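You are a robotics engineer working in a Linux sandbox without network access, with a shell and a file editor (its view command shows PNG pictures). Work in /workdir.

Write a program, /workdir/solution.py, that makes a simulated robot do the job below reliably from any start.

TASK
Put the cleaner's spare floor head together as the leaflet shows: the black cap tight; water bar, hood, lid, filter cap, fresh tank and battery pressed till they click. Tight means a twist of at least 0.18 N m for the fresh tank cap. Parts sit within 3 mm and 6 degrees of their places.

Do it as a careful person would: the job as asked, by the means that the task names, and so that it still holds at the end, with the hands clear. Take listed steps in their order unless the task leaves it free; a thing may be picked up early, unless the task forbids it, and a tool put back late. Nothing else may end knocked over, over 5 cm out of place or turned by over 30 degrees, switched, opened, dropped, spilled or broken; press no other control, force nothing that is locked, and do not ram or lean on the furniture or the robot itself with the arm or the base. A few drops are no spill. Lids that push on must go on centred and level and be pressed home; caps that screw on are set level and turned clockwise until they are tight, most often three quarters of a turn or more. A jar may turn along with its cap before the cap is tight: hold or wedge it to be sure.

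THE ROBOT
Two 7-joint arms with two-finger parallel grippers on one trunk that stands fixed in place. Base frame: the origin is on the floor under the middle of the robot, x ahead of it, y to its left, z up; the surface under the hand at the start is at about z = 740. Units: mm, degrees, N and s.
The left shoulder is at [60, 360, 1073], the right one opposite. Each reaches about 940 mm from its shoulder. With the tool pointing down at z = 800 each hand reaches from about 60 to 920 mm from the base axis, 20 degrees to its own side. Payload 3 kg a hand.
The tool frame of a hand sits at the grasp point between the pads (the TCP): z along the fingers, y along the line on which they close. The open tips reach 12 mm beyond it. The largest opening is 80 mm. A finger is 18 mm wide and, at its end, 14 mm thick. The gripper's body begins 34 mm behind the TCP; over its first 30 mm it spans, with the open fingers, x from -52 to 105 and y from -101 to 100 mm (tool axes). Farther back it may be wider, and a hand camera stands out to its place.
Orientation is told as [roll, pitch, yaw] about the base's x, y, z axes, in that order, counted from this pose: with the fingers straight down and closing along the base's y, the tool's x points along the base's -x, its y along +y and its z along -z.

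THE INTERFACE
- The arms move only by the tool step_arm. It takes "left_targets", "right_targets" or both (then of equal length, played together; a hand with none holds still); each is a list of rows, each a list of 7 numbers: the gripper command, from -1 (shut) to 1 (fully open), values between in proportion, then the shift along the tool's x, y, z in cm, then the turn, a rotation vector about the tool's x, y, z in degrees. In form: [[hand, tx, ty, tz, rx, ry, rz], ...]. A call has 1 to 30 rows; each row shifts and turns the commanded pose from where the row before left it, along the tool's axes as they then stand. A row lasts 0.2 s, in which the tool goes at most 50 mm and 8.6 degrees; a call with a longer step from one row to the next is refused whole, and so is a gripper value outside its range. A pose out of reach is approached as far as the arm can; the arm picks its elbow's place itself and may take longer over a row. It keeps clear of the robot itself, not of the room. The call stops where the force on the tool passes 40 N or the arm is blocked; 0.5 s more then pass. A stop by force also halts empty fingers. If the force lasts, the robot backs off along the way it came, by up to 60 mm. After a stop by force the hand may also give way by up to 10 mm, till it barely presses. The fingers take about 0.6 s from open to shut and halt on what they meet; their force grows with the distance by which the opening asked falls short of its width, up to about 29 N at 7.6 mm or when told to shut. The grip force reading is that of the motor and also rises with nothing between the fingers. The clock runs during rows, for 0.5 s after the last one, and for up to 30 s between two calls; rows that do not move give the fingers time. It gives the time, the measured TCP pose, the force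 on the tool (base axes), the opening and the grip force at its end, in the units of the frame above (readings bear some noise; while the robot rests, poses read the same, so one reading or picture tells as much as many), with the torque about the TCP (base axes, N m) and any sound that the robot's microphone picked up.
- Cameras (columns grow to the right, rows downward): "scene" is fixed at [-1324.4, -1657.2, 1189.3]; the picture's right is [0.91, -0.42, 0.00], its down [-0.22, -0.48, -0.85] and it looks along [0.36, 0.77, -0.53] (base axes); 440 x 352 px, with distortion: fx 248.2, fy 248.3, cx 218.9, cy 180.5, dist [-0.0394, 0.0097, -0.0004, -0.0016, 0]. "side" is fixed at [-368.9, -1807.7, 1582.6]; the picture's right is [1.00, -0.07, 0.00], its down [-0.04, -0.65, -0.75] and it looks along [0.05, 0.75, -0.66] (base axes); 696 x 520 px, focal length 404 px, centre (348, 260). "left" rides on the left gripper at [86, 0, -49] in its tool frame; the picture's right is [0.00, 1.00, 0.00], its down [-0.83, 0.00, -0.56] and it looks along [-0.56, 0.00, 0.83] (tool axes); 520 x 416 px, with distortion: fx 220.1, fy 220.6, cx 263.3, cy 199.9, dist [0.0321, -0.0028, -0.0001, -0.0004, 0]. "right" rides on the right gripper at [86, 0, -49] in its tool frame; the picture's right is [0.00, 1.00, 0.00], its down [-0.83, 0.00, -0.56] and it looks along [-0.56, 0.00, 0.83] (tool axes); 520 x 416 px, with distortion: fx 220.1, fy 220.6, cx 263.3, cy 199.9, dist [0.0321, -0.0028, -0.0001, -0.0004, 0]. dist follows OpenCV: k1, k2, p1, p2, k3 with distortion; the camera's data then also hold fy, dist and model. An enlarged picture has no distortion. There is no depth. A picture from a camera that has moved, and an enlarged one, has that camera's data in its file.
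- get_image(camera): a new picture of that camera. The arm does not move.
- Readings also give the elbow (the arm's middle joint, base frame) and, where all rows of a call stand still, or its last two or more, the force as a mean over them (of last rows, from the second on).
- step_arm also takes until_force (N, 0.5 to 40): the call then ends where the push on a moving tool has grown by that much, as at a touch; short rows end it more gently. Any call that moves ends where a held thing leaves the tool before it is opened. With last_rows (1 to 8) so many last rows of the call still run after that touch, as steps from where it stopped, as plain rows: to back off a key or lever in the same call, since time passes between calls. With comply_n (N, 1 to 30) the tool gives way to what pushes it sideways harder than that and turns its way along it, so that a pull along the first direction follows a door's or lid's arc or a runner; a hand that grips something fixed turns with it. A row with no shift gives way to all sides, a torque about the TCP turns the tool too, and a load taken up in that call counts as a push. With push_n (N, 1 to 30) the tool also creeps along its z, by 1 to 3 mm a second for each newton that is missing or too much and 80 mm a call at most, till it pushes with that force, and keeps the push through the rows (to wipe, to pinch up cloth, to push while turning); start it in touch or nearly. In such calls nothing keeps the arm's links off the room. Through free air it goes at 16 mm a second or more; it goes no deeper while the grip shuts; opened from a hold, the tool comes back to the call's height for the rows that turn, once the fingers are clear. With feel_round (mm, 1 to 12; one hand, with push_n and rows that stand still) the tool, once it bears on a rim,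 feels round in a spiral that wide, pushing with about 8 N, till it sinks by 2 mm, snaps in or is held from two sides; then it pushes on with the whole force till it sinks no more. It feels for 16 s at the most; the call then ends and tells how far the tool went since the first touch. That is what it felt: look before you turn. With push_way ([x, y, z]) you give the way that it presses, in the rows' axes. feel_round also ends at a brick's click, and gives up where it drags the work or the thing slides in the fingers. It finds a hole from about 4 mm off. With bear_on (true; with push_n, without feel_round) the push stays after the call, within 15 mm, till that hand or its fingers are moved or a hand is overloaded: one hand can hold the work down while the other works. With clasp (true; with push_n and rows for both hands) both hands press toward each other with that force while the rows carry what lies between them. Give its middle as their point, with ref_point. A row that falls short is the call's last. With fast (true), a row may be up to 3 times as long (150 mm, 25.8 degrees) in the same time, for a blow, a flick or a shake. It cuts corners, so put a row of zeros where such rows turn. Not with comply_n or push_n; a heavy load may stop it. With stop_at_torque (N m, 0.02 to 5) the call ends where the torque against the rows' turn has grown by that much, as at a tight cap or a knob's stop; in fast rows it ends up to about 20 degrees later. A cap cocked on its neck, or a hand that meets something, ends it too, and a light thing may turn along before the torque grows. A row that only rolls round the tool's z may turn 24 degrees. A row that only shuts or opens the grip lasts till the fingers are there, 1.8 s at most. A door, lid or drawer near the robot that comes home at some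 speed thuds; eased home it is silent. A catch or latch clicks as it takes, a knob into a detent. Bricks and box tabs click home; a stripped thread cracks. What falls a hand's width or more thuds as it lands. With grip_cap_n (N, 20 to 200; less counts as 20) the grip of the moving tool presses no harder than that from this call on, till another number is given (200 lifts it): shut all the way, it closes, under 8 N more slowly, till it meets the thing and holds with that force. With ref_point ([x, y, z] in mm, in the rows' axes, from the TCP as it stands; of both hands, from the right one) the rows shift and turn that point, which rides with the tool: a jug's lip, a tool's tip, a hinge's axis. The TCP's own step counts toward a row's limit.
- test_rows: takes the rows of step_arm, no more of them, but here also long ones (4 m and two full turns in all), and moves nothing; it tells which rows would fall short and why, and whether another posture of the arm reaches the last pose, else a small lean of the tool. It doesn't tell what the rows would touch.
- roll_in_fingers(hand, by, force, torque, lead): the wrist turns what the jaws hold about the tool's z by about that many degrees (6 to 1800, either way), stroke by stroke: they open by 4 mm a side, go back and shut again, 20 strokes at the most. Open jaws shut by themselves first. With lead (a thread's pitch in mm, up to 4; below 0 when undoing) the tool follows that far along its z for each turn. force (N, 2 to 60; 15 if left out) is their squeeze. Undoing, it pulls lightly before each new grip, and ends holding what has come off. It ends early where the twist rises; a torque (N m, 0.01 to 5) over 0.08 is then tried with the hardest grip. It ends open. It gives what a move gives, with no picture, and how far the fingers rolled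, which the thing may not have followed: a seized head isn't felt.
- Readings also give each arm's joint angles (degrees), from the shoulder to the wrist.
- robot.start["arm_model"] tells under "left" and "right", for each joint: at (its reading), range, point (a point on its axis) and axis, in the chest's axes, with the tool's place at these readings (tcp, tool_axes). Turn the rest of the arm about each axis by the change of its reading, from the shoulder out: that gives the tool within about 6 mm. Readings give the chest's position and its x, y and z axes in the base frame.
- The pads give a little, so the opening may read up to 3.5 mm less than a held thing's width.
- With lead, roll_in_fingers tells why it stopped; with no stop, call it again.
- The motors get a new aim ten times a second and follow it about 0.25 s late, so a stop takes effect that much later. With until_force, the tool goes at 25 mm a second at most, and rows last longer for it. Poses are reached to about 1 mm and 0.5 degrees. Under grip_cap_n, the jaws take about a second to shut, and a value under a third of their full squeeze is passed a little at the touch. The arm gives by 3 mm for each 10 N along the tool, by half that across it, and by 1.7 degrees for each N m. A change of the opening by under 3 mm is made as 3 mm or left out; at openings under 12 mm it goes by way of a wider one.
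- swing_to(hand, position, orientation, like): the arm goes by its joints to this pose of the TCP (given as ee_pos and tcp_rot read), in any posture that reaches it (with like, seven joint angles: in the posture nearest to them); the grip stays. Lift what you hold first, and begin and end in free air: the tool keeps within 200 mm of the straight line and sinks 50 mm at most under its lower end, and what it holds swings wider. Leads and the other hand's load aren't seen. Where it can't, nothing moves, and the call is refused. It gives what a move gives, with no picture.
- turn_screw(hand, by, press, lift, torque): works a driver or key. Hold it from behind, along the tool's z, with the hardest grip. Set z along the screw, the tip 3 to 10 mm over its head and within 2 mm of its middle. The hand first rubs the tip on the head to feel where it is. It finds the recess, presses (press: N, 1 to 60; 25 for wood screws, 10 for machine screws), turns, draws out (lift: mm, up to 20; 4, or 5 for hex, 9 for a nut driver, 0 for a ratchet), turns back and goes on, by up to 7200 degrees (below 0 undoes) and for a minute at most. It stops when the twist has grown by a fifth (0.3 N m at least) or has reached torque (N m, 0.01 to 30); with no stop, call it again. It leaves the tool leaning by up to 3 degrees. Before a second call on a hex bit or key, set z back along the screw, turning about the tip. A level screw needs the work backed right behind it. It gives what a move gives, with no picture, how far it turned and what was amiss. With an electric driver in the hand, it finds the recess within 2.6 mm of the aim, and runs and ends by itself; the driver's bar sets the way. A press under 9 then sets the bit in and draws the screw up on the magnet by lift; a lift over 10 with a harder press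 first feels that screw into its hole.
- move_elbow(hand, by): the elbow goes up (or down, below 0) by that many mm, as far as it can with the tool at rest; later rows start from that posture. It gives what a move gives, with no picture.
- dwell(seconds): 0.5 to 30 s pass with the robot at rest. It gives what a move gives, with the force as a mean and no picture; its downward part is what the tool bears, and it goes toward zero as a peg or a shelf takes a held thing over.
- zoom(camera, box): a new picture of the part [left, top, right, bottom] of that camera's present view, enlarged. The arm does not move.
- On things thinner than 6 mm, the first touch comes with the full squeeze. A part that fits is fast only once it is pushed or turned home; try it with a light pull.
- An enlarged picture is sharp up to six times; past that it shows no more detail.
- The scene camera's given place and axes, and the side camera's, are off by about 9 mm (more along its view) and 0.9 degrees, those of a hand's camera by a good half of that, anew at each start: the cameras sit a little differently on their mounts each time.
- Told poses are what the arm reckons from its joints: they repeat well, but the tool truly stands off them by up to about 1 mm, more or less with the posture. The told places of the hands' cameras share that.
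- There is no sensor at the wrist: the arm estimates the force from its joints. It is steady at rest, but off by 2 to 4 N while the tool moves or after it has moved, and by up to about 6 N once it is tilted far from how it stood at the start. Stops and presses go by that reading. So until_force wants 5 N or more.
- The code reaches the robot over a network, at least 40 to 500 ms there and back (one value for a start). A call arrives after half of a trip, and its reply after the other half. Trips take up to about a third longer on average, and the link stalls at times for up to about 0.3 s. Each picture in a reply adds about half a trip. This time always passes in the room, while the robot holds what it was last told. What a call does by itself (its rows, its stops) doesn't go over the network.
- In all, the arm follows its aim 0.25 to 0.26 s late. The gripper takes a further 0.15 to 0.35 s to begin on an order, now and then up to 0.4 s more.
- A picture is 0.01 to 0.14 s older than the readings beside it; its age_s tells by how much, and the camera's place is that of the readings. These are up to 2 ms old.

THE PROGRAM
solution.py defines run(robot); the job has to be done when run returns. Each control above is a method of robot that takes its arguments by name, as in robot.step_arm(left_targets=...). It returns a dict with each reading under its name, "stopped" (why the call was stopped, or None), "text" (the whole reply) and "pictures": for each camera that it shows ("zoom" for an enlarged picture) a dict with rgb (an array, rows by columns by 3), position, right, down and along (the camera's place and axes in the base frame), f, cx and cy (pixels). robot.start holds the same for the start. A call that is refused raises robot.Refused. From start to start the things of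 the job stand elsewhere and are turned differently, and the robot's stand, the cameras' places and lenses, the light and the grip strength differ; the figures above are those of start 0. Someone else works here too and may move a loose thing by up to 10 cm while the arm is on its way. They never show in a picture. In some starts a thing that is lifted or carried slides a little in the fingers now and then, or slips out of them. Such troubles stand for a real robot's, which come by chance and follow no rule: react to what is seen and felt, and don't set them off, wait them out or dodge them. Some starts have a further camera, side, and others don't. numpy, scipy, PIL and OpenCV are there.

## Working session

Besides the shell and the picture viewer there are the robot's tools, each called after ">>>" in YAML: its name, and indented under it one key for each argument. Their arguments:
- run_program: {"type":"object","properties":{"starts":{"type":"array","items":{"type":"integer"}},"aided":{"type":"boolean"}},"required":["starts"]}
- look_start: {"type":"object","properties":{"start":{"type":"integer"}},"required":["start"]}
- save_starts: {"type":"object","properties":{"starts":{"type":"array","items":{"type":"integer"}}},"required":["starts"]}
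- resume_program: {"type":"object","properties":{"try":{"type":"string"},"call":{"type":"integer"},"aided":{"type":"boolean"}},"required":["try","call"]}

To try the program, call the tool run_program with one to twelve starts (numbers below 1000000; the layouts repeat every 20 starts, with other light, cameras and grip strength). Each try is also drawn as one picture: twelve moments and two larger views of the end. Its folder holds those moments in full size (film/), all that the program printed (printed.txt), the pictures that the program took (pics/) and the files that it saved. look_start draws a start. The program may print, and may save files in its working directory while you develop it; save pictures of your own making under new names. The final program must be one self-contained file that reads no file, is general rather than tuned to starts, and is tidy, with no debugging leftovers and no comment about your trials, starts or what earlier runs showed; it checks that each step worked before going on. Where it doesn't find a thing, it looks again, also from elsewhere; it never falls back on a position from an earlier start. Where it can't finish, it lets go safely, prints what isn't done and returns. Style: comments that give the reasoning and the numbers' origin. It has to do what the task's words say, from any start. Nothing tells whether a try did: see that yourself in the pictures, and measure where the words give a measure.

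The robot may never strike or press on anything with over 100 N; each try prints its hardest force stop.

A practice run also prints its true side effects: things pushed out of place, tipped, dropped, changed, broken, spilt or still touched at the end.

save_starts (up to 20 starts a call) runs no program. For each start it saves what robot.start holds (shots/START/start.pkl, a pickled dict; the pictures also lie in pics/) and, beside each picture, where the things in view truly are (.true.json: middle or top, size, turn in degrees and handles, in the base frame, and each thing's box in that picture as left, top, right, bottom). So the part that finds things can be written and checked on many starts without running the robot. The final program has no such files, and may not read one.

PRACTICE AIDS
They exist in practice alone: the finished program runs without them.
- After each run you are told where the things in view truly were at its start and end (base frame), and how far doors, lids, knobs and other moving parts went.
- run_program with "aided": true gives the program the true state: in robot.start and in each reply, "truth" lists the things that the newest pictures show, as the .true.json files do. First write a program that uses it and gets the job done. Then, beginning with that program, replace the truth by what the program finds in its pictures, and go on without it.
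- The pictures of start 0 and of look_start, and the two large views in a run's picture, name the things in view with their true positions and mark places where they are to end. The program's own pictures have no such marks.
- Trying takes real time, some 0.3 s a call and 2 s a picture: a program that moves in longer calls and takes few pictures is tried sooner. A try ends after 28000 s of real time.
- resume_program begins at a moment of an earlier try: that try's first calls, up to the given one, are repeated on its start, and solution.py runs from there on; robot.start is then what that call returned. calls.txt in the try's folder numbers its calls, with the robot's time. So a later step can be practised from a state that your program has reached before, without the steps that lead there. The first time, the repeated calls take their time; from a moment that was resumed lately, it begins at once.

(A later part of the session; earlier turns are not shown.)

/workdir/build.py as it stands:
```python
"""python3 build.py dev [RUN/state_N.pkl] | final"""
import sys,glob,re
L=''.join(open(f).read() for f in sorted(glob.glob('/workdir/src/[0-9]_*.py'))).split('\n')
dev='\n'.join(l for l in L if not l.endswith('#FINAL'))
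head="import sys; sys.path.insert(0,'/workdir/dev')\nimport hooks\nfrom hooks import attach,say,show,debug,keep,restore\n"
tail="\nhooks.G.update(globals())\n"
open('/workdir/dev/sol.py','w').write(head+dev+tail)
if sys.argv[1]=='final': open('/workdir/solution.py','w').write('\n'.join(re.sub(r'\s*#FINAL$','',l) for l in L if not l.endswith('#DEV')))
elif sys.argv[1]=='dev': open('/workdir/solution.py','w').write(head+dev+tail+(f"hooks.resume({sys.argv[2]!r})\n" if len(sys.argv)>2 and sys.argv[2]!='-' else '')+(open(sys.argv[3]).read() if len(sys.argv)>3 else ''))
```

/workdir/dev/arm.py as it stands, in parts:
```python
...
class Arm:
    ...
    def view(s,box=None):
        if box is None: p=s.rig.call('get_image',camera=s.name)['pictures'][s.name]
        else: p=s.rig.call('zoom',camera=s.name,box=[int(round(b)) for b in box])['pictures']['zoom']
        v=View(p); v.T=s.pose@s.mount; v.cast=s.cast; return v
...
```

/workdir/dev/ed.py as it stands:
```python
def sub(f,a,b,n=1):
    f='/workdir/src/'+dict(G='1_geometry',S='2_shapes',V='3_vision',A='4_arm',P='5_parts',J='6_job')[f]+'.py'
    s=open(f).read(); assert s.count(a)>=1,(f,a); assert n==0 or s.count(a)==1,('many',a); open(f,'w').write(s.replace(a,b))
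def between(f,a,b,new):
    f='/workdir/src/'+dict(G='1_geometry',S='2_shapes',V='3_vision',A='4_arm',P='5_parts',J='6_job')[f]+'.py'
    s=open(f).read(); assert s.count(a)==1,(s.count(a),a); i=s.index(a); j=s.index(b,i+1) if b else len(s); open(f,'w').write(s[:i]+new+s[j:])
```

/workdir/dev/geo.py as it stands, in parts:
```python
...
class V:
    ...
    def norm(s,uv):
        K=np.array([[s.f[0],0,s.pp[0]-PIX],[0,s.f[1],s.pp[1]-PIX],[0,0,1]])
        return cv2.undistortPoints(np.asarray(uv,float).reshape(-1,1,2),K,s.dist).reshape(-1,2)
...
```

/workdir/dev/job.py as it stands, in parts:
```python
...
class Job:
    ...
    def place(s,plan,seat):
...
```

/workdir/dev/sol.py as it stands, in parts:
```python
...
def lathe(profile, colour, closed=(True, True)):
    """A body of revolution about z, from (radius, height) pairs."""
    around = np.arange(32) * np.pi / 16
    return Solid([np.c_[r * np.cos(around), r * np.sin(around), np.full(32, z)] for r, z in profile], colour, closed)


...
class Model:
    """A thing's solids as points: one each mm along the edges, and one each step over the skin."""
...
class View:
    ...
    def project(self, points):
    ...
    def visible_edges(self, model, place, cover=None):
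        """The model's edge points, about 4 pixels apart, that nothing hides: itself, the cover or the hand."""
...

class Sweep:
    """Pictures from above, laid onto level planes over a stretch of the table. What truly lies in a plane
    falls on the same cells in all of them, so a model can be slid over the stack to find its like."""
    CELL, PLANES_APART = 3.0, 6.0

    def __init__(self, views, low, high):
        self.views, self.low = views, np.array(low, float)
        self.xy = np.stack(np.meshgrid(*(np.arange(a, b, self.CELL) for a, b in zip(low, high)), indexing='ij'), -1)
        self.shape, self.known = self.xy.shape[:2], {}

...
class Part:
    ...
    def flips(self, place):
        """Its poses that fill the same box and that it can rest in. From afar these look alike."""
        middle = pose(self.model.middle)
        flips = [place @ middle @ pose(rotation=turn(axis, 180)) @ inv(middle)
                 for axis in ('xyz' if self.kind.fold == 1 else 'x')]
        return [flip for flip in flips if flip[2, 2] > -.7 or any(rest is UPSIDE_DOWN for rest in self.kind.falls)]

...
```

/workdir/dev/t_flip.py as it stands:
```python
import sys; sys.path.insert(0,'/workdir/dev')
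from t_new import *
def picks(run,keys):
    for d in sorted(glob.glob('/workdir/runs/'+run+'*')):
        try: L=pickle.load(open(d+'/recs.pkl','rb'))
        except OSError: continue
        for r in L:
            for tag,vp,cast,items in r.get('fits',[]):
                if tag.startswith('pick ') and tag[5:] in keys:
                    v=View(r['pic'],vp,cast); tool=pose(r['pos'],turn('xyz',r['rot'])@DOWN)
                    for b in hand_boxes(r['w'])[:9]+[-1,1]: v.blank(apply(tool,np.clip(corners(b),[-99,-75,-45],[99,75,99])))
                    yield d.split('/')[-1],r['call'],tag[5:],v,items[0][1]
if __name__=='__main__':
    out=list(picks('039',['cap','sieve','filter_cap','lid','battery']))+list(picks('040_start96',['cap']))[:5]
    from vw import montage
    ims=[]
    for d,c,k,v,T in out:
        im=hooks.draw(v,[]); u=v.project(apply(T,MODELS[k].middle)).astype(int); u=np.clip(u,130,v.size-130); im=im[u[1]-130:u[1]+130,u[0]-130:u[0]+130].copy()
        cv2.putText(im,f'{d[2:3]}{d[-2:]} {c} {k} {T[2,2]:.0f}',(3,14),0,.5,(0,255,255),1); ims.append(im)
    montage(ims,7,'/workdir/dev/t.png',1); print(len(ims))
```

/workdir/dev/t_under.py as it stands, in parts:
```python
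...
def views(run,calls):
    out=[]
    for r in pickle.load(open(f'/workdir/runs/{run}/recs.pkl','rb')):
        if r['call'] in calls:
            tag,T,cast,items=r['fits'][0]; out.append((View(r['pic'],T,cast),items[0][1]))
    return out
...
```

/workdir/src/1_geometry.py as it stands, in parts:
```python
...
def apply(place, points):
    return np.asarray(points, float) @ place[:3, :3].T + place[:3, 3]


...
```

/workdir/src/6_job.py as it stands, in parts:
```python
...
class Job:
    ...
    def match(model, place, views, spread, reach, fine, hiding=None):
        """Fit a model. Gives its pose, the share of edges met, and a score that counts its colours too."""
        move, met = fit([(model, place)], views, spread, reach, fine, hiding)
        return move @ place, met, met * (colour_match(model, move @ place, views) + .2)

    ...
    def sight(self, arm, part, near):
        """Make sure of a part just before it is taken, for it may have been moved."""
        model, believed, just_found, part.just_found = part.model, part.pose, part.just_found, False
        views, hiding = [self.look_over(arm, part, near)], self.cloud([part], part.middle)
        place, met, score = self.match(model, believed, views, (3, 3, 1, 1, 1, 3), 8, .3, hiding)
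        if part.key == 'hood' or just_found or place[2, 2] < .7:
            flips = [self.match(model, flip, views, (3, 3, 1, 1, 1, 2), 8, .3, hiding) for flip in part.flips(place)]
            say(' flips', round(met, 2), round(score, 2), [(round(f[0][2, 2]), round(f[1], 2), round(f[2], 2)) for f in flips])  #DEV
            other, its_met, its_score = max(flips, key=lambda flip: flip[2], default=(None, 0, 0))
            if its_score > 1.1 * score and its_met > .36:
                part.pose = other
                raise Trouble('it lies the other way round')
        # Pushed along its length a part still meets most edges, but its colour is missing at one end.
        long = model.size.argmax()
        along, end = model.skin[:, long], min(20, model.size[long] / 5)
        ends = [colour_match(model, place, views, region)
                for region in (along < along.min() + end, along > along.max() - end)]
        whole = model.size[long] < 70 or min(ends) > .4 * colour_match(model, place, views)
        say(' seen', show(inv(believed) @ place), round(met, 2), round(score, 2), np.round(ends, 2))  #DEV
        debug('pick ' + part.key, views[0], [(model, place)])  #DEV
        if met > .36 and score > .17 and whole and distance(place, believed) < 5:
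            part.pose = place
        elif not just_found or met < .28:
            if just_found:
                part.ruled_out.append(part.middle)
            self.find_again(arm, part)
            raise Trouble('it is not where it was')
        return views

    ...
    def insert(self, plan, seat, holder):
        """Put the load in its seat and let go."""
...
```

View /workdir/dev/t.png

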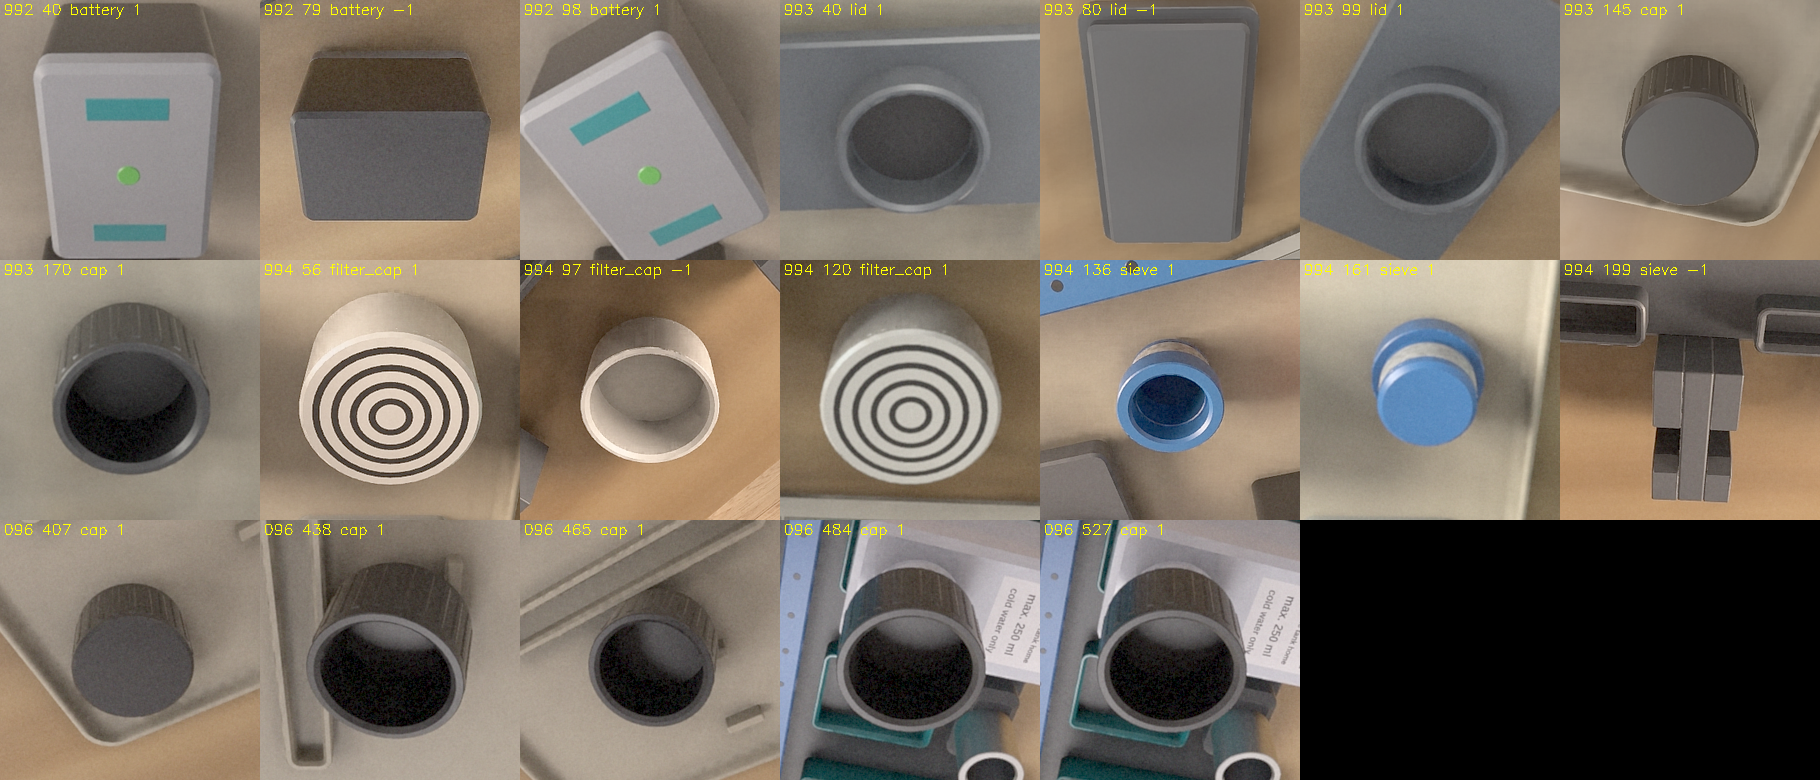

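```bash
cd /workdir && cat > dev/t_flip2.py <<'EOF'
import sys; sys.path.insert(0,'/workdir/dev')
from t_flip import *
P={(d[-2:],c):(v,T) for d,c,k,v,T in list(picks('039_start93',['cap']))+list(picks('040_start96',['cap']))[:4]}
part=Part('cap')
for r,dep in [(17.2,22),(17.6,22),(18,22),(18.4,22),(17.6,23),(17.6,24),(18,24),(18,23),(17.6,21)]:
    m=Model([lathe([(r,dep),(r,0),(21,0),(21,25.5),(20.5,26)],'black')]); o=[]
    for key in P:
        v,T=P[key]; F=part.flips(T)[0]
        a=Job.match(m,T,[v],(3,3,2,6,6,2),8,.3); b=Job.match(m,F,[v],(3,3,2,6,6,2),8,.3)
        na,nb=(len(v.visible_edges(m,x[0])) for x in (a,b))
        o.append(f'{key[1]}: {a[1]:.2f}/{b[1]:.2f} n{na}/{nb} t{np.degrees(np.arccos(abs(b[0][2,2]))):.0f}')
    print(r,dep,*o,sep=' | ')
EOF
python3 dev/t_flip2.py
```

```text
17.2 | 22 | 145: 0.75/0.46 n366/418 t5 | 170: 0.61/0.69 n365/403 t0 | 407: 0.73/0.54 n364/406 t0 | 438: 0.53/0.52 n343/414 t2 | 465: 0.49/0.52 n363/426 t9 | 484: 0.82/0.67 n365/410 t2
17.6 | 22 | 145: 0.75/0.47 n364/425 t4 | 170: 0.61/0.62 n363/416 t1 | 407: 0.74/0.53 n364/419 t0 | 438: 0.58/0.53 n343/413 t4 | 465: 0.61/0.53 n359/422 t9 | 484: 0.82/0.64 n365/416 t0
18 | 22 | 145: 0.75/0.47 n364/425 t4 | 170: 0.61/0.62 n364/427 t1 | 407: 0.74/0.50 n364/433 t7 | 438: 0.55/0.62 n345/413 t11 | 465: 0.59/0.54 n363/431 t8 | 484: 0.82/0.65 n365/423 t0
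18.4 | 22 | 145: 0.75/0.48 n366/429 t2 | 170: 0.66/0.60 n361/420 t1 | 407: 0.74/0.52 n364/432 t6 | 438: 0.60/0.59 n343/417 t6 | 465: 0.60/0.51 n361/433 t3 | 484: 0.82/0.71 n365/419 t0
17.6 | 23 | 145: 0.75/0.47 n364/419 t4 | 170: 0.61/0.64 n363/415 t0 | 407: 0.74/0.52 n364/418 t0 | 438: 0.58/0.51 n343/416 t3 | 465: 0.61/0.54 n359/423 t9 | 484: 0.82/0.65 n365/418 t0
17.6 | 24 | 145: 0.69/0.47 n388/419 t4 | 170: 0.67/0.64 n387/415 t1 | 407: 0.70/0.52 n389/416 t0 | 438: 0.55/0.51 n370/416 t2 | 465: 0.57/0.53 n386/418 t8 | 484: 0.82/0.65 n386/412 t0
18 | 24 | 145: 0.70/0.47 n388/423 t4 | 170: 0.61/0.55 n394/413 t1 | 407: 0.70/0.50 n389/434 t7 | 438: 0.50/0.63 n381/409 t10 | 465: 0.57/0.50 n390/433 t6 | 484: 0.78/0.65 n394/413 t0
18 | 23 | 145: 0.75/0.47 n364/424 t4 | 170: 0.61/0.64 n364/426 t0 | 407: 0.74/0.53 n364/421 t0 | 438: 0.55/0.55 n345/416 t4 | 465: 0.59/0.50 n363/425 t4 | 484: 0.82/0.65 n365/413 t0
17.6 | 21 | 145: 0.75/0.47 n364/427 t4 | 170: 0.61/0.61 n363/418 t1 | 407: 0.74/0.52 n364/418 t0 | 438: 0.58/0.49 n343/417 t5 | 465: 0.61/0.54 n359/427 t10 | 484: 0.82/0.64 n365/413 t0
```

```bash
cd /workdir && cat > dev/t_flip2.py <<'EOF'
import sys; sys.path.insert(0,'/workdir/dev')
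from t_flip import *
def explained(model, place, view):
    rise = sum((cv2.Sobel(view.contrast, -1, *order, scale=.25) ** 2).sum(-1) for order in ((1, 0), (0, 1)))
    within, lines = np.zeros((2, *rise.shape), np.uint8)
    cv2.fillConvexPoly(within, cv2.convexHull(view.project(apply(place, model.skin[::5])).astype(np.int32)), 1)
    lines[tuple(view.project(apply(place, model.edge[view.visible_edges(model, place)]))[:, ::-1].round().astype(int).T)] = 1
    r=int(2*1.0*view.focus[0]/norm(view.eye-place[:3,3]))+1
    strong = (rise > TH ** 2) * within * view.free
    return (strong * cv2.dilate(lines, np.ones((max(r,5),)*2))).sum() / (strong.sum() + 1)
K=['cap','sieve','filter_cap','lid','battery','hood','fresh','comb','bar']
import collections
rows=list(picks('039',K))+list(picks('040_start96',K))[:14]+list(picks('036',['cap','sieve']))+list(picks('034',['cap','sieve']))+list(picks('040_start9[89]',K))
for d,c,k,v,T in rows:
    part=Part(k); m=part.model
    a=Job.match(m,T,[v],(3,3,1,1,1,3),8,.3); o=[]
    B=[Job.match(m,F,[v],(3,3,1,1,1,2),8,.3) for F in part.flips(a[0])]
    if not B: continue
    b=max(B,key=lambda x:x[2])
    for TH in (.1,.15,.25):
        o.append(f'{explained(m,a[0],v):.2f}/{explained(m,b[0],v):.2f}')
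    print(d,c,k,round(T[2,2]),f'met {a[1]:.2f}/{b[1]:.2f} score {a[2]:.2f}/{b[2]:.2f}',*o,sep=' | ')
EOF
timeout 500 python3 dev/t_flip2.py
```

```text
039_start92 | 40 | battery | 1 | met 0.74/0.56 score 0.64/0.25 | 0.93/0.41 | 0.92/0.43 | 0.90/0.39
039_start92 | 79 | battery | -1 | met 0.81/0.59 score 0.54/0.20 | 0.59/0.57 | 0.91/0.80 | 0.98/0.77
039_start92 | 98 | battery | 1 | met 0.79/0.60 score 0.72/0.22 | 0.94/0.45 | 0.92/0.42 | 0.89/0.36
039_start93 | 40 | lid | 1 | met 0.63/0.42 score 0.67/0.41 | 0.99/0.54 | 1.00/0.58 | 1.00/0.61
039_start93 | 80 | lid | -1 | met 0.51/0.28 score 0.55/0.31 | 0.68/0.72 | 0.73/0.72 | 0.87/0.76
039_start93 | 99 | lid | 1 | met 0.60/0.31 score 0.62/0.30 | 0.96/0.49 | 1.00/0.48 | 1.00/0.08
039_start93 | 145 | cap | 1 | met 0.75/0.43 score 0.63/0.38 | 0.64/0.65 | 0.69/0.69 | 0.85/0.84
039_start93 | 170 | cap | 1 | met 0.59/0.58 score 0.36/0.37 | 0.24/0.51 | 0.36/0.71 | 0.31/0.85
039_start94 | 56 | filter_cap | 1 | met 0.85/0.67 score 0.71/0.56 | 1.00/0.42 | 1.00/0.41 | 1.00/0.38
039_start94 | 97 | filter_cap | -1 | met 0.74/0.50 score 0.45/0.30 | 0.83/0.83 | 0.92/0.85 | 0.92/0.82
039_start94 | 120 | filter_cap | 1 | met 0.86/0.63 score 0.73/0.53 | 0.97/0.42 | 0.99/0.41 | 1.00/0.39
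039_start94 | 136 | sieve | 1 | met 0.67/0.41 score 0.63/0.27 | 0.71/0.53 | 0.81/0.59 | 0.85/0.60
039_start94 | 161 | sieve | 1 | met 0.24/0.56 score 0.17/0.51 | 0.81/0.83 | 0.82/0.83 | 0.86/0.84
039_start94 | 199 | sieve | -1 | met 0.23/0.21 score 0.09/0.06 | 0.62/0.65 | 0.60/0.63 | 0.58/0.60
040_start96 | 167 | comb | 0 | met 0.65/0.47 score 0.71/0.51 | 0.97/0.44 | 0.98/0.44 | 1.00/0.41
040_start96 | 226 | hood | 1 | met 0.62/0.47 score 0.63/0.37 | 0.60/0.69 | 0.73/0.61 | 0.75/0.40
040_start96 | 295 | lid | 1 | met 0.68/0.41 score 0.73/0.41 | 1.00/0.50 | 1.00/0.49 | 1.00/0.44
040_start96 | 313 | lid | 1 | met 0.68/0.32 score 0.72/0.31 | 1.00/0.40 | 1.00/0.34 | 1.00/0.31
040_start96 | 354 | filter_cap | 1 | met 0.81/0.66 score 0.71/0.55 | 1.00/0.41 | 1.00/0.39 | 1.00/0.36
040_start96 | 372 | fresh | 1 | met 0.75/0.56 score 0.66/0.46 | 0.54/0.42 | 0.50/0.42 | 0.48/0.44
040_start96 | 391 | sieve | 1 | met 0.68/0.40 score 0.67/0.30 | 0.84/0.59 | 0.85/0.56 | 0.85/0.53
040_start96 | 407 | cap | 1 | met 0.73/0.53 score 0.62/0.46 | 0.64/0.60 | 0.80/0.77 | 0.99/0.99
040_start96 | 438 | cap | 1 | met 0.46/0.47 score 0.20/0.21 | 0.18/0.43 | 0.26/0.53 | 0.36/0.67
036_start89 | 289 | sieve | 1 | met 0.73/0.41 score 0.73/0.27 | 0.80/0.56 | 0.86/0.59 | 0.88/0.54
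036_start89 | 304 | cap | 1 | met 0.78/0.50 score 0.67/0.45 | 0.76/0.69 | 0.87/0.81 | 0.97/0.97
036_start90 | 334 | sieve | 1 | met 0.72/0.40 score 0.71/0.26 | 0.77/0.54 | 0.81/0.57 | 0.87/0.59
036_start90 | 352 | cap | 1 | met 0.72/0.46 score 0.62/0.42 | 0.70/0.69 | 0.80/0.77 | 0.93/0.88
036_start90 | 369 | cap | 1 | met 0.65/0.40 score 0.71/0.44 | 1.00/0.85 | 1.00/0.86 | 1.00/0.87
036_start92 | 277 | sieve | 1 | met 0.71/0.42 score 0.69/0.26 | 0.67/0.43 | 0.75/0.48 | 0.85/0.51
036_start92 | 294 | cap | 1 | met 0.75/0.56 score 0.62/0.48 | 0.49/0.52 | 0.64/0.65 | 0.77/0.79
036_start93 | 295 | sieve | 1 | met 0.63/0.41 score 0.65/0.31 | 0.73/0.46 | 0.80/0.49 | 0.86/0.49
036_start93 | 312 | cap | 1 | met 0.74/0.43 score 0.62/0.38 | 0.66/0.66 | 0.72/0.71 | 0.85/0.83
036_start94 | 276 | sieve | 1 | met 0.71/0.40 score 0.69/0.25 | 0.73/0.49 | 0.85/0.56 | 0.91/0.58
036_start94 | 291 | cap | 1 | met 0.74/0.50 score 0.62/0.43 | 0.68/0.66 | 0.83/0.80 | 0.90/0.90
034_start58 | 278 | sieve | 1 | met 0.70/0.44 score 0.67/0.31 | 0.79/0.53 | 0.85/0.58 | 0.87/0.56
034_start58 | 294 | cap | 1 | met 0.70/0.45 score 0.62/0.41 | 0.69/0.67 | 0.82/0.80 | 0.96/0.90
034_start64 | 329 | sieve | 1 | met 0.67/0.41 score 0.66/0.30 | 0.75/0.54 | 0.82/0.58 | 0.84/0.57
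034_start64 | 345 | cap | 1 | met 0.72/0.46 score 0.65/0.44 | 0.70/0.68 | 0.78/0.76 | 0.96/0.94
034_start65 | 279 | sieve | 1 | met 0.70/0.42 score 0.69/0.30 | 0.86/0.59 | 0.87/0.60 | 0.89/0.57
034_start65 | 300 | cap | 1 | met 0.76/0.49 score 0.65/0.44 | 0.70/0.68 | 0.83/0.82 | 0.96/0.95
034_start67 | 282 | sieve | 1 | met 0.67/0.44 score 0.68/0.31 | 0.84/0.56 | 0.85/0.55 | 0.84/0.52
034_start67 | 301 | cap | 1 | met 0.75/0.49 score 0.66/0.45 | 0.66/0.66 | 0.75/0.73 | 0.93/0.92
034_start71 | 340 | sieve | 1 | met 0.70/0.43 score 0.65/0.32 | 0.75/0.52 | 0.79/0.56 | 0.85/0.59
034_start71 | 356 | cap | 1 | met 0.74/0.52 score 0.65/0.49 | 0.61/0.61 | 0.68/0.68 | 0.80/0.79
040_start98 | 155 | hood | 1 | met 0.63/0.50 score 0.64/0.39 | 0.64/0.67 | 0.76/0.61 | 0.75/0.44
040_start98 | 224 | lid | 1 | met 0.70/0.30 score 0.74/0.28 | 1.00/0.37 | 1.00/0.33 | 1.00/0.31
040_start98 | 281 | filter_cap | 1 | met 0.81/0.62 score 0.74/0.53 | 0.96/0.40 | 0.97/0.39 | 0.99/0.38
040_start98 | 312 | filter_cap | -1 | met 0.68/0.47 score 0.63/0.43 | 0.89/0.91 | 0.90/0.91 | 0.97/0.89
040_start98 | 332 | filter_cap | 1 | met 0.85/0.65 score 0.73/0.56 | 1.00/0.42 | 1.00/0.39 | 1.00/0.35
040_start98 | 349 | fresh | 1 | met 0.75/0.61 score 0.64/0.49 | 0.55/0.43 | 0.51/0.43 | 0.46/0.44
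040_start98 | 367 | sieve | 1 | met 0.67/0.37 score 0.65/0.26 | 0.85/0.59 | 0.86/0.57 | 0.85/0.55
040_start98 | 385 | cap | 1 | met 0.70/0.48 score 0.61/0.43 | 0.74/0.66 | 0.87/0.81 | 0.99/0.99
040_start98 | 566 | battery | 1 | met 0.79/0.49 score 0.61/0.12 | 0.92/0.41 | 0.91/0.41 | 0.89/0.42
040_start99 | 155 | hood | 1 | met 0.59/0.46 score 0.60/0.36 | 0.66/0.66 | 0.77/0.66 | 0.74/0.49
040_start99 | 241 | lid | 1 | met 0.71/0.36 score 0.72/0.32 | 1.00/0.37 | 1.00/0.37 | 1.00/0.40
040_start99 | 298 | filter_cap | 1 | met 0.83/0.63 score 0.82/0.61 | 1.00/0.41 | 1.00/0.40 | 1.00/0.38
040_start99 | 314 | fresh | 1 | met 0.74/0.58 score 0.67/0.49 | 0.55/0.42 | 0.51/0.41 | 0.47/0.41
040_start99 | 331 | fresh | 1 | met 0.75/0.60 score 0.68/0.51 | 0.54/0.42 | 0.51/0.41 | 0.45/0.41
040_start99 | 350 | sieve | 1 | met 0.67/0.42 score 0.64/0.31 | 0.80/0.56 | 0.85/0.59 | 0.88/0.57
040_start99 | 366 | cap | 1 | met 0.78/0.50 score 0.71/0.47 | 0.74/0.72 | 0.84/0.81 | 0.96/0.93
040_start99 | 563 | battery | 1 | met 0.81/0.68 score 0.71/0.21 | 0.90/0.47 | 0.92/0.42 | 0.90/0.31
```

```bash
cd /workdir && cat > dev/e.py <<'EOF'
from ed import *
sub('V','''class Sweep:
''','''def explained(model, place, view):
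    """The share of the picture's strong edges, within a model's outline, that lie on edges of the model.
    An upturned cap meets all the edges of an upright one, and shows its hollow besides."""
    rise = sum((cv2.Sobel(view.contrast, -1, *order, scale=.25) ** 2).sum(-1) for order in ((1, 0), (0, 1)))
    outline, lines = np.zeros((2, *rise.shape), np.uint8)
    cv2.fillConvexPoly(outline, cv2.convexHull(view.project(apply(place, model.skin[::5])).astype(np.int32)), 1)
    pixels = view.project(apply(place, model.edge[view.visible_edges(model, place)]))
    lines[tuple(pixels[:, ::-1].round().astype(int).T)] = 1
    width = max(int(2 * view.focus[0] / norm(view.eye - place[:3, 3])) + 1, 5)      # 1 mm to either side
    strong = (rise > .15 ** 2) * outline * view.free
    return (strong * cv2.dilate(lines, np.ones((width, width)))).sum() / (strong.sum() + 1)


class Sweep:
''')
between('J','''            flips = [self.match(model, flip, views''','''                part.pose = other
''','''            ways = [(place, met, score)]
            ways += [self.match(model, flip, views, (3, 3, 1, 1, 1, 2), 8, .3, hiding) for flip in part.flips(place)]
            merits = [its_score * explained(model, way, views[0]) * (its_met > .36) for way, its_met, its_score in ways]
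            say(' flips', [(round(f[0][2, 2]), round(float(f[1]), 2), round(float(f[2]), 2)) for f in ways], np.round(merits, 2))  #DEV
            if max(merits) > 1.15 * merits[0]:
''')
sub('J','''                part.pose = other
''','''                part.pose = ways[np.argmax(merits)][0]
''')
EOF
(cd dev && python3 e.py); grep -n "ways = \[(place" -B4 -A10 src/6_job.py; cat dev/ed.py
```

```text
233-        model, believed, just_found, part.just_found = part.model, part.pose, part.just_found, False
234-        views, hiding = [self.look_over(arm, part, near)], self.cloud([part], part.middle)
235-        place, met, score = self.match(model, believed, views, (3, 3, 1, 1, 1, 3), 8, .3, hiding)
236-        if part.key == 'hood' or just_found or place[2, 2] < .7:
237:            ways = [(place, met, score)]
238-            ways += [self.match(model, flip, views, (3, 3, 1, 1, 1, 2), 8, .3, hiding) for flip in part.flips(place)]
239-            merits = [its_score * explained(model, way, views[0]) * (its_met > .36) for way, its_met, its_score in ways]
240-            say(' flips', [(round(f[0][2, 2]), round(float(f[1]), 2), round(float(f[2]), 2)) for f in ways], np.round(merits, 2))  #DEV
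241-            if max(merits) > 1.15 * merits[0]:
242-                part.pose = ways[np.argmax(merits)][0]
243-                raise Trouble('it lies the other way round')
244-        # Pushed along its length a part still meets most edges, but its colour is missing at one end.
245-        long = model.size.argmax()
246-        along, end = model.skin[:, long], min(20, model.size[long] / 5)
247-        ends = [colour_match(model, place, views, region)
def sub(f,a,b,n=1):
    f='/workdir/src/'+dict(G='1_geometry',S='2_shapes',V='3_vision',A='4_arm',P='5_parts',J='6_job')[f]+'.py'
    s=open(f).read(); assert s.count(a)>=1,(f,a); assert n==0 or s.count(a)==1,('many',a); open(f,'w').write(s.replace(a,b))
def between(f,a,b,new):
    f='/workdir/src/'+dict(G='1_geometry',S='2_shapes',V='3_vision',A='4_arm',P='5_parts',J='6_job')[f]+'.py'
    s=open(f).read(); assert s.count(a)==1,(s.count(a),a); i=s.index(a); j=s.index(b,i+1) if b else len(s); open(f,'w').write(s[:i]+new+s[j:])
```

```bash
cd /workdir && echo 'del STEPS[15:]
_init=Job.__init__
def _i2(self,robot):
    _init(self,robot); robot.verbose=3; robot.out=lambda loud,*a:print(*a,file=robot.file,flush=True)
    self.parts=[Part(k) for k in KINDS for _ in range(2 if k in("wheel","roller","comb") else 1)]; self.chassis=self.parts[0]
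Job.__init__=_i2
' > dev/x_one.py; python3 build.py dev 040 dev/x_one.py && cat > dev/t_flip3.py <<'EOF'
import sys; sys.path.insert(0,'/workdir/dev')
from t_flip import *
rows=[r for run in ['040_start95','040_start97','036_start90','034_start64','034_start71','037'] for r in [x for x in picks(run,['fresh']) if x[4][2,2]<.7][:3]]+list(picks('04',['hood']))+list(picks('034',['hood']))
for d,c,k,v,T in rows:
    part=Part(k); m=part.model
    a=Job.match(m,T,[v],(3,3,1,1,1,3),8,.3)
    W=[a]+[Job.match(m,F,[v],(3,3,1,1,1,2),8,.3) for F in part.flips(a[0])]
    print(d,c,k,np.round([w[2] for w in W],2),np.round([w[2]*explained(m,w[0],v) for w in W],2))
EOF
timeout 500 python3 dev/t_flip3.py
```

```text
040_start95 322 fresh [0.82 0.31 0.27 0.71] [0.65 0.14 0.17 0.54]
040_start95 349 fresh [0.64 0.18 0.18 0.59] [0.62 0.12 0.12 0.53]
040_start95 367 fresh [0.63 0.18 0.18 0.59] [0.61 0.12 0.12 0.52]
040_start97 339 fresh [0.63 0.29 0.29 0.51] [0.41 0.09 0.09 0.3 ]
040_start97 364 fresh [0.85 0.24 0.26 0.77] [0.66 0.16 0.17 0.6 ]
040_start97 400 fresh [0.86 0.24 0.26 0.78] [0.66 0.15 0.17 0.61]
036_start90 280 fresh [0.6  0.22 0.22 0.56] [0.45 0.16 0.16 0.42]
036_start90 304 fresh [0.58 0.19 0.19 0.55] [0.4  0.13 0.13 0.37]
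034_start64 274 fresh [0.81 0.34 0.34 0.75] [0.68 0.16 0.16 0.6 ]
034_start64 298 fresh [0.83 0.27 0.27 0.75] [0.59 0.14 0.14 0.57]
034_start71 309 fresh [0.82 0.24 0.23 0.75] [0.61 0.11 0.11 0.59]
037_start80 352 fresh [0.63 0.16 0.16 0.57] [0.54 0.11 0.11 0.5 ]
037_start80 376 fresh [0.57 0.17 0.17 0.54] [0.47 0.09 0.09 0.46]
040_start112 150 hood [0.63 0.22 0.23 0.35] [0.52 0.05 0.06 0.22]
040_start112 172 hood [0.62 0.2  0.23 0.37] [0.5  0.04 0.05 0.23]
040_start95 160 hood [0.63 0.21 0.18 0.34] [0.51 0.05 0.04 0.22]
040_start96 226 hood [0.63 0.23 0.22 0.37] [0.46 0.05 0.04 0.22]
040_start97 193 hood [0.58 0.25 0.24 0.35] [0.41 0.08 0.08 0.24]
040_start98 155 hood [0.64 0.25 0.24 0.39] [0.49 0.06 0.05 0.24]
040_start99 155 hood [0.6  0.24 0.23 0.36] [0.47 0.06 0.06 0.24]
034_start58 137 hood [0.6  0.19 0.19 0.34] [0.39 0.04 0.04 0.22]
034_start64 142 hood [0.6  0.26 0.23 0.33] [0.49 0.06 0.05 0.2 ]
034_start65 138 hood [0.58 0.22 0.22 0.35] [0.42 0.05 0.04 0.21]
034_start67 139 hood [0.57 0.2  0.17 0.29] [0.44 0.06 0.05 0.18]
034_start71 167 hood [0.6  0.25 0.25 0.36] [0.41 0.09 0.08 0.26]
```

>>> resume_program:
  try: "040_start97"
  call: 321
  aided: true

```text
start 97: the program ran to its end; ended at 819 s after 72 calls; force stops 0; side effects: none; picture: runs/041_start97/film.png
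truly, at the start (base frame, mm): floor head chassis middle [441.0, 148.0, 778.0], turned -96.0 degrees; rear wheel middle [576.0, 480.0, 766.0], turned -90.0 degrees; short roller middle [334.0, 412.0, 767.0], turned -90.0 degrees; lint comb middle [472.0, 412.0, 758.0], turned -90.0 degrees; rear wheel middle [576.0, 426.0, 766.0], turned -90.0 degrees; short roller middle [411.0, 412.0, 767.0], turned -90.0 degrees; lint comb middle [514.0, 412.0, 758.0], turned -90.0 degrees; small dirty-water tank middle [715.0, -141.0, 779.0], turned -173.0 degrees; dirt basket middle [535.0, -268.0, 777.0], turned -92.0 degrees; foam filter middle [359.0, -76.0, 755.0], turned -92.0 degrees; inlet sieve middle [345.0, -206.0, 755.0], turned -92.0 degrees; water bar middle [300.0, -172.0, 757.0], turned -92.0 degrees; roller hood middle [455.0, 553.0, 763.0], turned 0.0 degrees; dirty tank lid middle [407.0, -264.0, 757.0], turned -92.0 degrees; filter cap middle [431.0, -80.0, 757.0], turned -92.0 degrees; small fresh-water tank middle [536.0, -151.0, 770.0], turned 159.0 degrees
truly, at the end (base frame, mm): floor head chassis middle [441.0, 148.0, 778.0], turned -96.0 degrees; rear wheel middle [547.0, 45.0, 763.0], turned -96.0 degrees; short roller middle [346.0, 227.0, 765.0], turned 84.0 degrees; lint comb middle [382.0, 223.0, 776.0], turned -96.0 degrees; rear wheel middle [566.0, 227.0, 763.0], turned -96.0 degrees; short roller middle [333.0, 91.0, 765.0], turned -96.0 degrees; lint comb middle [368.0, 88.0, 776.0], turned -96.0 degrees; small dirty-water tank middle [464.0, 54.0, 801.0], turned -96.0 degrees; dirt basket middle [464.0, 53.0, 799.0], turned -96.0 degrees; foam filter middle [464.0, 53.0, 860.0], turned -159.0 degrees; inlet sieve middle [345.0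, -206.0, 755.0], turned -92.0 degrees; water bar middle [403.0, 152.0, 776.0], turned -96.0 degrees; roller hood middle [347.0, 158.0, 799.0], turned -96.0 degrees; dirty tank lid middle [464.0, 54.0, 848.0], turned -96.0 degrees; filter cap middle [464.0, 54.0, 863.0], turned -143.0 degrees; small fresh-water tank middle [483.0, 236.0, 806.0], turned -96.0 degrees
ALL DONE 812.9 clicks 5
```

```bash
cd /workdir && cut -c1-60,61-200 runs/041_start97/moves.txt | sed -E 's/F\[[^]]*\] T\[[^]]*\]//; s/left hand out of reach, approached as far as the arm can/OOR/' | head -100; grep -h " q\[" runs/041_start97/moves.txt | sed -E 's/.*(#[0-9]+) .* (q\[.*)/\1 \2/' | tr '\n' ' '
```

```text
resumed /workdir/runs/040_start97/state_14.pkl
[step 14 at call 321, 520 s]
   #322 610s step r [399.4, -500.1, 1081.1] [-0.3, 0.1, -0.2]  w56.1 g0.1   q[2, -35, -22, 149, -14, 66, -10]
   #323 613s step l [538.6, 99.7, 1029.6] [-0.1, 24.0, -0.1]  w79.7 g0.1   q[-11, 18, 40, 103, 0, 83, 30]
   #324 615s move l [538.4, 99.4, 1029.8] [-0.2, 24.0, -0.1]  w79.7 g0.1 {'by': 300}  OOR: row 1 q[13, 15, 1
   #326 617s step l [692.4, 121.4, 1029.9] [-0.2, 24.0, -0.1]  w79.7 g0.0   q[14, 45, 8, 55, 3, 102, 20]
   #328 620s step l [718.9, 446.1, 1029.9] [-0.2, 24.0, -0.1]  w79.7 g0.1   q[-6, 43, 0, 59, -2, 102, -7]
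   #330 623s step l [537.5, 449.8, 1030.2] [-0.1, 24.0, -0.1]  w79.7 g0.2   q[-8, 6, -2, 114, -4, 83, -8]
   #332 625s step l [400.0, 499.3, 1080.0] [0.2, 0.2, -0.1]  w79.7 g0.1   q[-13, -33, -8, 149, -5, 64, -18]
   #333 628s step r [538.5, -249.6, 1030.4] [0.0, 24.2, -0.2]  w80.0 g0.0   q[17, 7, -6, 113, 5, 84, 9]
   #335 631s step r [719.5, -254.6, 1030.1] [0.1, 24.1, -0.2]  w80.0 g0.1   q[12, 44, -6, 57, 7, 104, 6]
fresh left cost 17.8 pick [ 492.4 -160.3  776.1   -0.2    0.   159.4] place [432.2 557.9 777.    0.3   0.2   9.4] room 10 10
   #337 664s step r [400.2, -499.9, 1079.6] [-0.2, 0.0, 0.2]  w80.0 g0.1   q[0, -35, -20, 149, -13, 65, -12]
   #338 671s step l [536.4, -152.4, 871.6] [-0.2, -0.2, 159.3]  w79.7 g0.2   q[34, 41, 16, 90, -14, 51, -146]
 flips [(0, 0.58, 0.56), (0, 0.3, 0.17), (0, 0.3, 0.17), (0, 0.55, 0.52)] [0.5  0.   0.   0.46]
 seen [ 0.5  1.7  0.3  0.3 -0.1  0.6] 0.58 0.56 [0.76 0.8 ]
   #340 673s step l [492.6, -159.0, 832.5] [0.1, 0.2, 159.8]  w47.7 g0.1   q[36, 41, 16, 97, -15, 44, -141]
   #341 676s step l [492.7, -158.9, 776.7] [0.1, 0.1, 159.8]  w47.7 g0.1 {'until_force': 8}  q[38, 47, 14, 96, -16, 39, -140]
   #342 678s step l [492.8, -158.8, 776.7] [0.2, 0.1, 159.8]  w32.2 g33.7 {'grip_cap_n': 200}  q[38, 47, 14, 96, -16, 39, -141]
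   #343 680s step l [492.6, -158.5, 807.3] [0.2, 0.0, 159.8]  w32.2 g33.1   q[37, 44, 15, 97, -15, 42, -141]
   #344 686s step l [436.6, 506.6, 929.4] [0.2, -0.1, -5.4]  w32.2 g33.4   q[-9, -11, -13, 154, -4, 36, -24]
   #345 688s step l [432.5, 557.4, 808.0] [0.5, 0.2, 9.2]  w32.2 g33.5   q[-14, 13, -12, 151, 8, 16, -24]
   #346 691s step l [432.4, 558.8, 776.1] [0.5, 0.3, 9.2]  w32.2 g33.6 {'until_force': 8} STOP stopped in row 8 (left hand): the force on the tool changed by as 
   #347 692s step l [433.0, 557.7, 776.0] [0.5, 0.3, 9.2]  w40.3 g0.2 {'grip_cap_n': 200}  q[-16, 19, -9, 150, 12, 11, -27]
   #348 694s step l [432.3, 558.0, 820.7] [0.5, 0.3, 9.3]  w40.3 g0.1   q[-13, 11, -13, 152, 6, 18, -23]
   #349 699s step l [538.7, 100.2, 1031.2] [0.1, 23.9, 0.1]  w80.0 g0.1   q[15, 15, 11, 103, 7, 84, 24]
   #351 701s step l [693.0, 121.7, 1031.8] [0.0, 23.8, 0.1]  w80.0 g0.0   q[14, 45, 8, 55, 2, 103, 21]
   #353 704s step l [718.0, 446.5, 1030.5] [0.0, 23.8, 0.1]  w80.0 g0.1   q[-7, 42, 0, 60, -3, 102, -6]
   #355 707s step l [537.5, 449.9, 1030.3] [-0.2, 23.9, 0.1]  w80.0 g0.0   q[-8, 6, -1, 114, -4, 83, -8]
   #357 709s step l [399.6, 499.9, 1080.3] [0.0, -0.1, 0.1]  w80.0 g0.0   q[-14, -33, -8, 149, -5, 64, -18]
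   #358 712s step r [538.0, -249.0, 1029.7] [-0.1, 24.1, 0.2]  w80.0 g0.1   q[15, 7, -4, 114, 5, 83, 9]
   #360 714s step r [718.7, -254.1, 1029.7] [-0.1, 24.0, 0.3]  w80.0 g0.1   q[10, 44, -4, 57, 6, 103, 7]
fresh left cost 17.4 pick [436.6 559.5 774.3  -3.6  45.2   8.7] place [ 531.   533.2  831.2  -46.7  -27.  -112.7] room 10 10
   #362 748s step r [399.3, -499.7, 1079.3] [-0.1, -0.2, 0.2]  w80.0 g0.1   q[-2, -34, -18, 149, -11, 64, -13]
   #363 751s step l [397.6, 530.1, 871.5] [0.0, 0.2, 9.2]  w80.0 g0.1   q[-16, -5, -12, 160, -2, 25, -16]
 flips [(0, 0.61, 0.61), (0, 0.35, 0.2), (0, 0.36, 0.2), (0, 0.59, 0.58)] [0.61 0.   0.   0.57]
 seen [-0.2  1.7  0.3 -1.8  0.1 -0.8] 0.61 0.61 [0.77 0.83]
   #365 754s step l [437.9, 554.8, 828.8] [0.0, 45.1, 7.5]  w48.0 g0.2   q[-12, 29, -11, 118, -6, 77, -12]
   #366 757s step l [437.5, 554.9, 774.9] [0.0, 45.1, 7.5]  w48.0 g0.1 {'until_force': 8}  q[-13, 36, -10, 117, -6, 72, -12]
   #367 759s step l [437.6, 554.9, 775.1] [0.0, 45.0, 7.5]  w32.5 g34.0 {'grip_cap_n': 200}  q[-13, 36, -10, 117, -6, 72, -12]
   #368 760s step l [438.1, 555.1, 804.8] [0.0, 45.0, 7.5]  w32.5 g33.7   q[-12, 32, -11, 118, -6, 74, -12]
   #369 767s step l [531.9, 532.6, 952.2] [-0.7, -6.3, -119.9]  w32.5 g34.2   q[-5, 4, -16, 131, 6, 50, -145]
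   #370 770s step l [531.6, 533.2, 861.3] [-0.1, -45.2, -120.0]  w32.5 g33.9   q[-17, 33, -13, 105, 28, 86, -164]
   #371 772s step l [532.1, 533.5, 830.5] [0.0, -45.2, -120.0]  w32.5 g34.1 {'until_force': 8} STOP stopped in row 8 (left hand): the force on the tool changed by 
   #372 774s step l [531.3, 532.7, 830.3] [0.0, -45.1, -120.0]  w40.3 g0.1 {'grip_cap_n': 200}  q[-17, 36, -12, 105, 28, 83, -165]
   #373 775s step l [531.1, 532.6, 874.9] [0.0, -45.1, -120.0]  w40.3 g0.0   q[-18, 31, -12, 106, 27, 86, -163]
fresh left cost 2.8 pick [509.5 540.3 809.   -0.   -0.  -30. ] place [483.7 236.  826.7  -0.2  -0.2 173.8] room 10 10
   #374 781s step l [509.5, 540.0, 906.9] [0.1, 0.2, -29.9]  w80.0 g0.1   q[1, 5, -22, 140, 3, 35, -54]
   #375 782s move l [509.5, 540.0, 906.8] [0.1, 0.2, -29.9]  w80.0 g0.1 {'by': 300}  OOR: row 1 q[1, 5, -22, 
 seen [-0.9  0.5 -0.4 -0.1 -0.  -0.1] 0.7 0.63 [0.32 0.69]
   #377 784s step l [508.1, 539.8, 863.1] [0.2, 0.1, -30.4]  w65.1 g0.1   q[0, 11, -21, 141, 8, 29, -58]
   #378 787s step l [508.3, 539.0, 807.9] [0.2, 0.1, -30.4]  w65.1 g0.1 {'until_force': 8}  q[-1, 20, -18, 140, 17, 22, -64]
   #379 788s step l [508.5, 539.2, 807.8] [-0.1, -0.3, -30.0]  w50.5 g34.4 {'grip_cap_n': 200}  q[-1, 20, -18, 140, 18, 22, -65]
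   #380 790s step l [508.4, 539.0, 838.3] [-0.1, -0.3, -30.0]  w50.5 g33.7   q[1, 16, -21, 141, 14, 25, -62]
   #381 796s step l [483.6, 236.7, 862.2] [-0.2, 0.2, 174.0]  w50.5 g33.7   q[21, 6, -5, 149, 0, 26, -170]
 held [ 0.1  0.1 -0.3  0.2  0.3 -0.2] 0.68 wide [ 0.1 -0.3  0.3] 0.68
 seat [-0.8 -0.3  0. ] 0.59
   #383 798s step l [483.1, 236.0, 851.8] [0.1, -0.2, 173.5]  w50.5 g34.4   q[21, 7, -4, 149, 2, 24, -172]
   #384 799s step l [482.7, 236.0, 846.3] [0.1, -0.2, 173.5]  w50.5 g33.9   q[21, 8, -4, 149, 2, 23, -172]
   #385 801s step l [482.9, 235.5, 827.2] [0.1, -0.2, 173.5]  w50.5 g34.4 {'until_force': 8} STOP stopped in row 5 (left hand): the force on the tool changed by 
 short 1.6 off [ 0.2 -0.4] drop 0.0
   #386 803s step l [483.4, 235.5, 827.0] [0.0, -0.3, 173.5]  w50.5 g34.3 {'push_n': 11, 'push_way': [0.003490651415223732, -0.0017453177327606357, 0.999992384580
   #387 805s step l [483.2, 235.6, 827.0] [0.0, 0.0, 173.5]  w50.5 g33.7 {'push_n': 15, 'push_way': [0.003490651415223732, -0.0017453177327606357, 0.99999238458
   #388 806s step l [483.3, 235.6, 826.9] [0.0, -0.1, 173.5]  w50.5 g33.9 {'push_n': 19, 'push_way': [0.003490651415223732, -0.0017453177327606357, 0.9999923845
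   #389 808s step l [482.8, 235.8, 825.9] [0.0, 0.1, 173.5]  w50.5 g34.1 {'push_n': 23, 'push_way': [0.003490651415223732, -0.0017453177327606357, 0.9999923845803
   #390 809s step l [482.8, 235.8, 826.0] [0.0, 0.1, 173.5]  w50.5 g33.4   q[20, 12, -4, 148, 2, 20, -172]
 pushed 0.4 True
   #391 811s step l [482.7, 235.8, 826.0] [0.0, 0.1, 173.5]  w58.6 g0.0 {'grip_cap_n': 200}  q[20, 12, -4, 149, 2, 20, -172]
   #392 813s step l [481.9, 236.2, 867.0] [0.0, 0.1, 173.5]  w58.6 g0.0   q[20, 4, -4, 149, 1, 26, -170]
ALL DONE 812.9 clicks 5
   #393 819s step l [399.7, 499.8, 1080.1] [0.3, 0.1, 0.3]  w58.6 g0.1   q[-22, -33, 0, 149, 0, 64, -22]
#322 q[2, -35, -22, 149, -14, 66, -10] #323 q[-11, 18, 40, 103, 0, 83, 30] #324 q[13, 15, 13, 103, 7, 84, 24] #326 q[14, 45, 8, 55, 3, 102, 20] #328 q[-6, 43, 0, 59, -2, 102, -7] #330 q[-8, 6, -2, 114, -4, 83, -8] #332 q[-13, -33, -8, 149, -5, 64, -18] #333 q[17, 7, -6, 113, 5, 84, 9] #335 q[12, 44, -6, 57, 7, 104, 6] #337 q[0, -35, -20, 149, -13, 65, -12] #338 q[34, 41, 16, 90, -14, 51, -146] #340 q[36, 41, 16, 97, -15, 44, -141] #341 q[38, 47, 14, 96, -16, 39, -140] #342 q[38, 47, 14, 96, -16, 39, -141] #343 q[37, 44, 15, 97, -15, 42, -141] #344 q[-9, -11, -13, 154, -4, 36, -24] #345 q[-14, 13, -12, 151, 8, 16, -24] #346 q[-17, 19, -9, 150, 12, 11, -27] #347 q[-16, 19, -9, 150, 12, 11, -27] #348 q[-13, 11, -13, 152, 6, 18, -23] #349 q[15, 15, 11, 103, 7, 84, 24] #351 q[14, 45, 8, 55, 2, 103, 21] #353 q[-7, 42, 0, 60, -3, 102, -6] #355 q[-8, 6, -1, 114, -4, 83, -8] #357 q[-14, -33, -8, 149, -5, 64, -18] #358 q[15, 7, -4, 114, 5, 83, 9] #360 q[10, 44, -4, 57, 6, 103, 7] #362 q[-2, -34, -18, 149, -11, 64, -13] #363 q[-16, -5, -12, 160, -2, 25, -16] #365 q[-12, 29, -11, 118, -6, 77, -12] #366 q[-13, 36, -10, 117, -6, 72, -12] #367 q[-13, 36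, -10, 117, -6, 72, -12] #368 q[-12, 32, -11, 118, -6, 74, -12] #369 q[-5, 4, -16, 131, 6, 50, -145] #370 q[-17, 33, -13, 105, 28, 86, -164] #371 q[-18, 36, -12, 105, 28, 83, -165] #372 q[-17, 36, -12, 105, 28, 83, -165] #373 q[-18, 31, -12, 106, 27, 86, -163] #374 q[1, 5, -22, 140, 3, 35, -54] #375 q[1, 5, -22, 140, 3, 35, -54] #377 q[0, 11, -21, 141, 8, 29, -58] #378 q[-1, 20, -18, 140, 17, 22, -64] #379 q[-1, 20, -18, 140, 18, 22, -65] #380 q[1, 16, -21, 141, 14, 25, -62] #381 q[21, 6, -5, 149, 0, 26, -170] #383 q[21, 7, -4, 149, 2, 24, -172] #384 q[21, 8, -4, 149, 2, 23, -172] #385 q[20, 12, -4, 148, 2, 20, -172] #386 q[20, 12, -4, 148, 2, 20, -172] #387 q[20, 12, -4, 148, 2, 20, -172] #388 q[20, 12, -4, 148, 2, 20, -172] #389 q[20, 12, -4, 148, 2, 20, -172] #390 q[20, 12, -4, 148, 2, 20, -172] #391 q[20, 12, -4, 149, 2, 20, -172] #392 q[20, 4, -4, 149, 1, 26, -170] #393 q[-22, -33, 0, 149, 0, 64, -22] 
```

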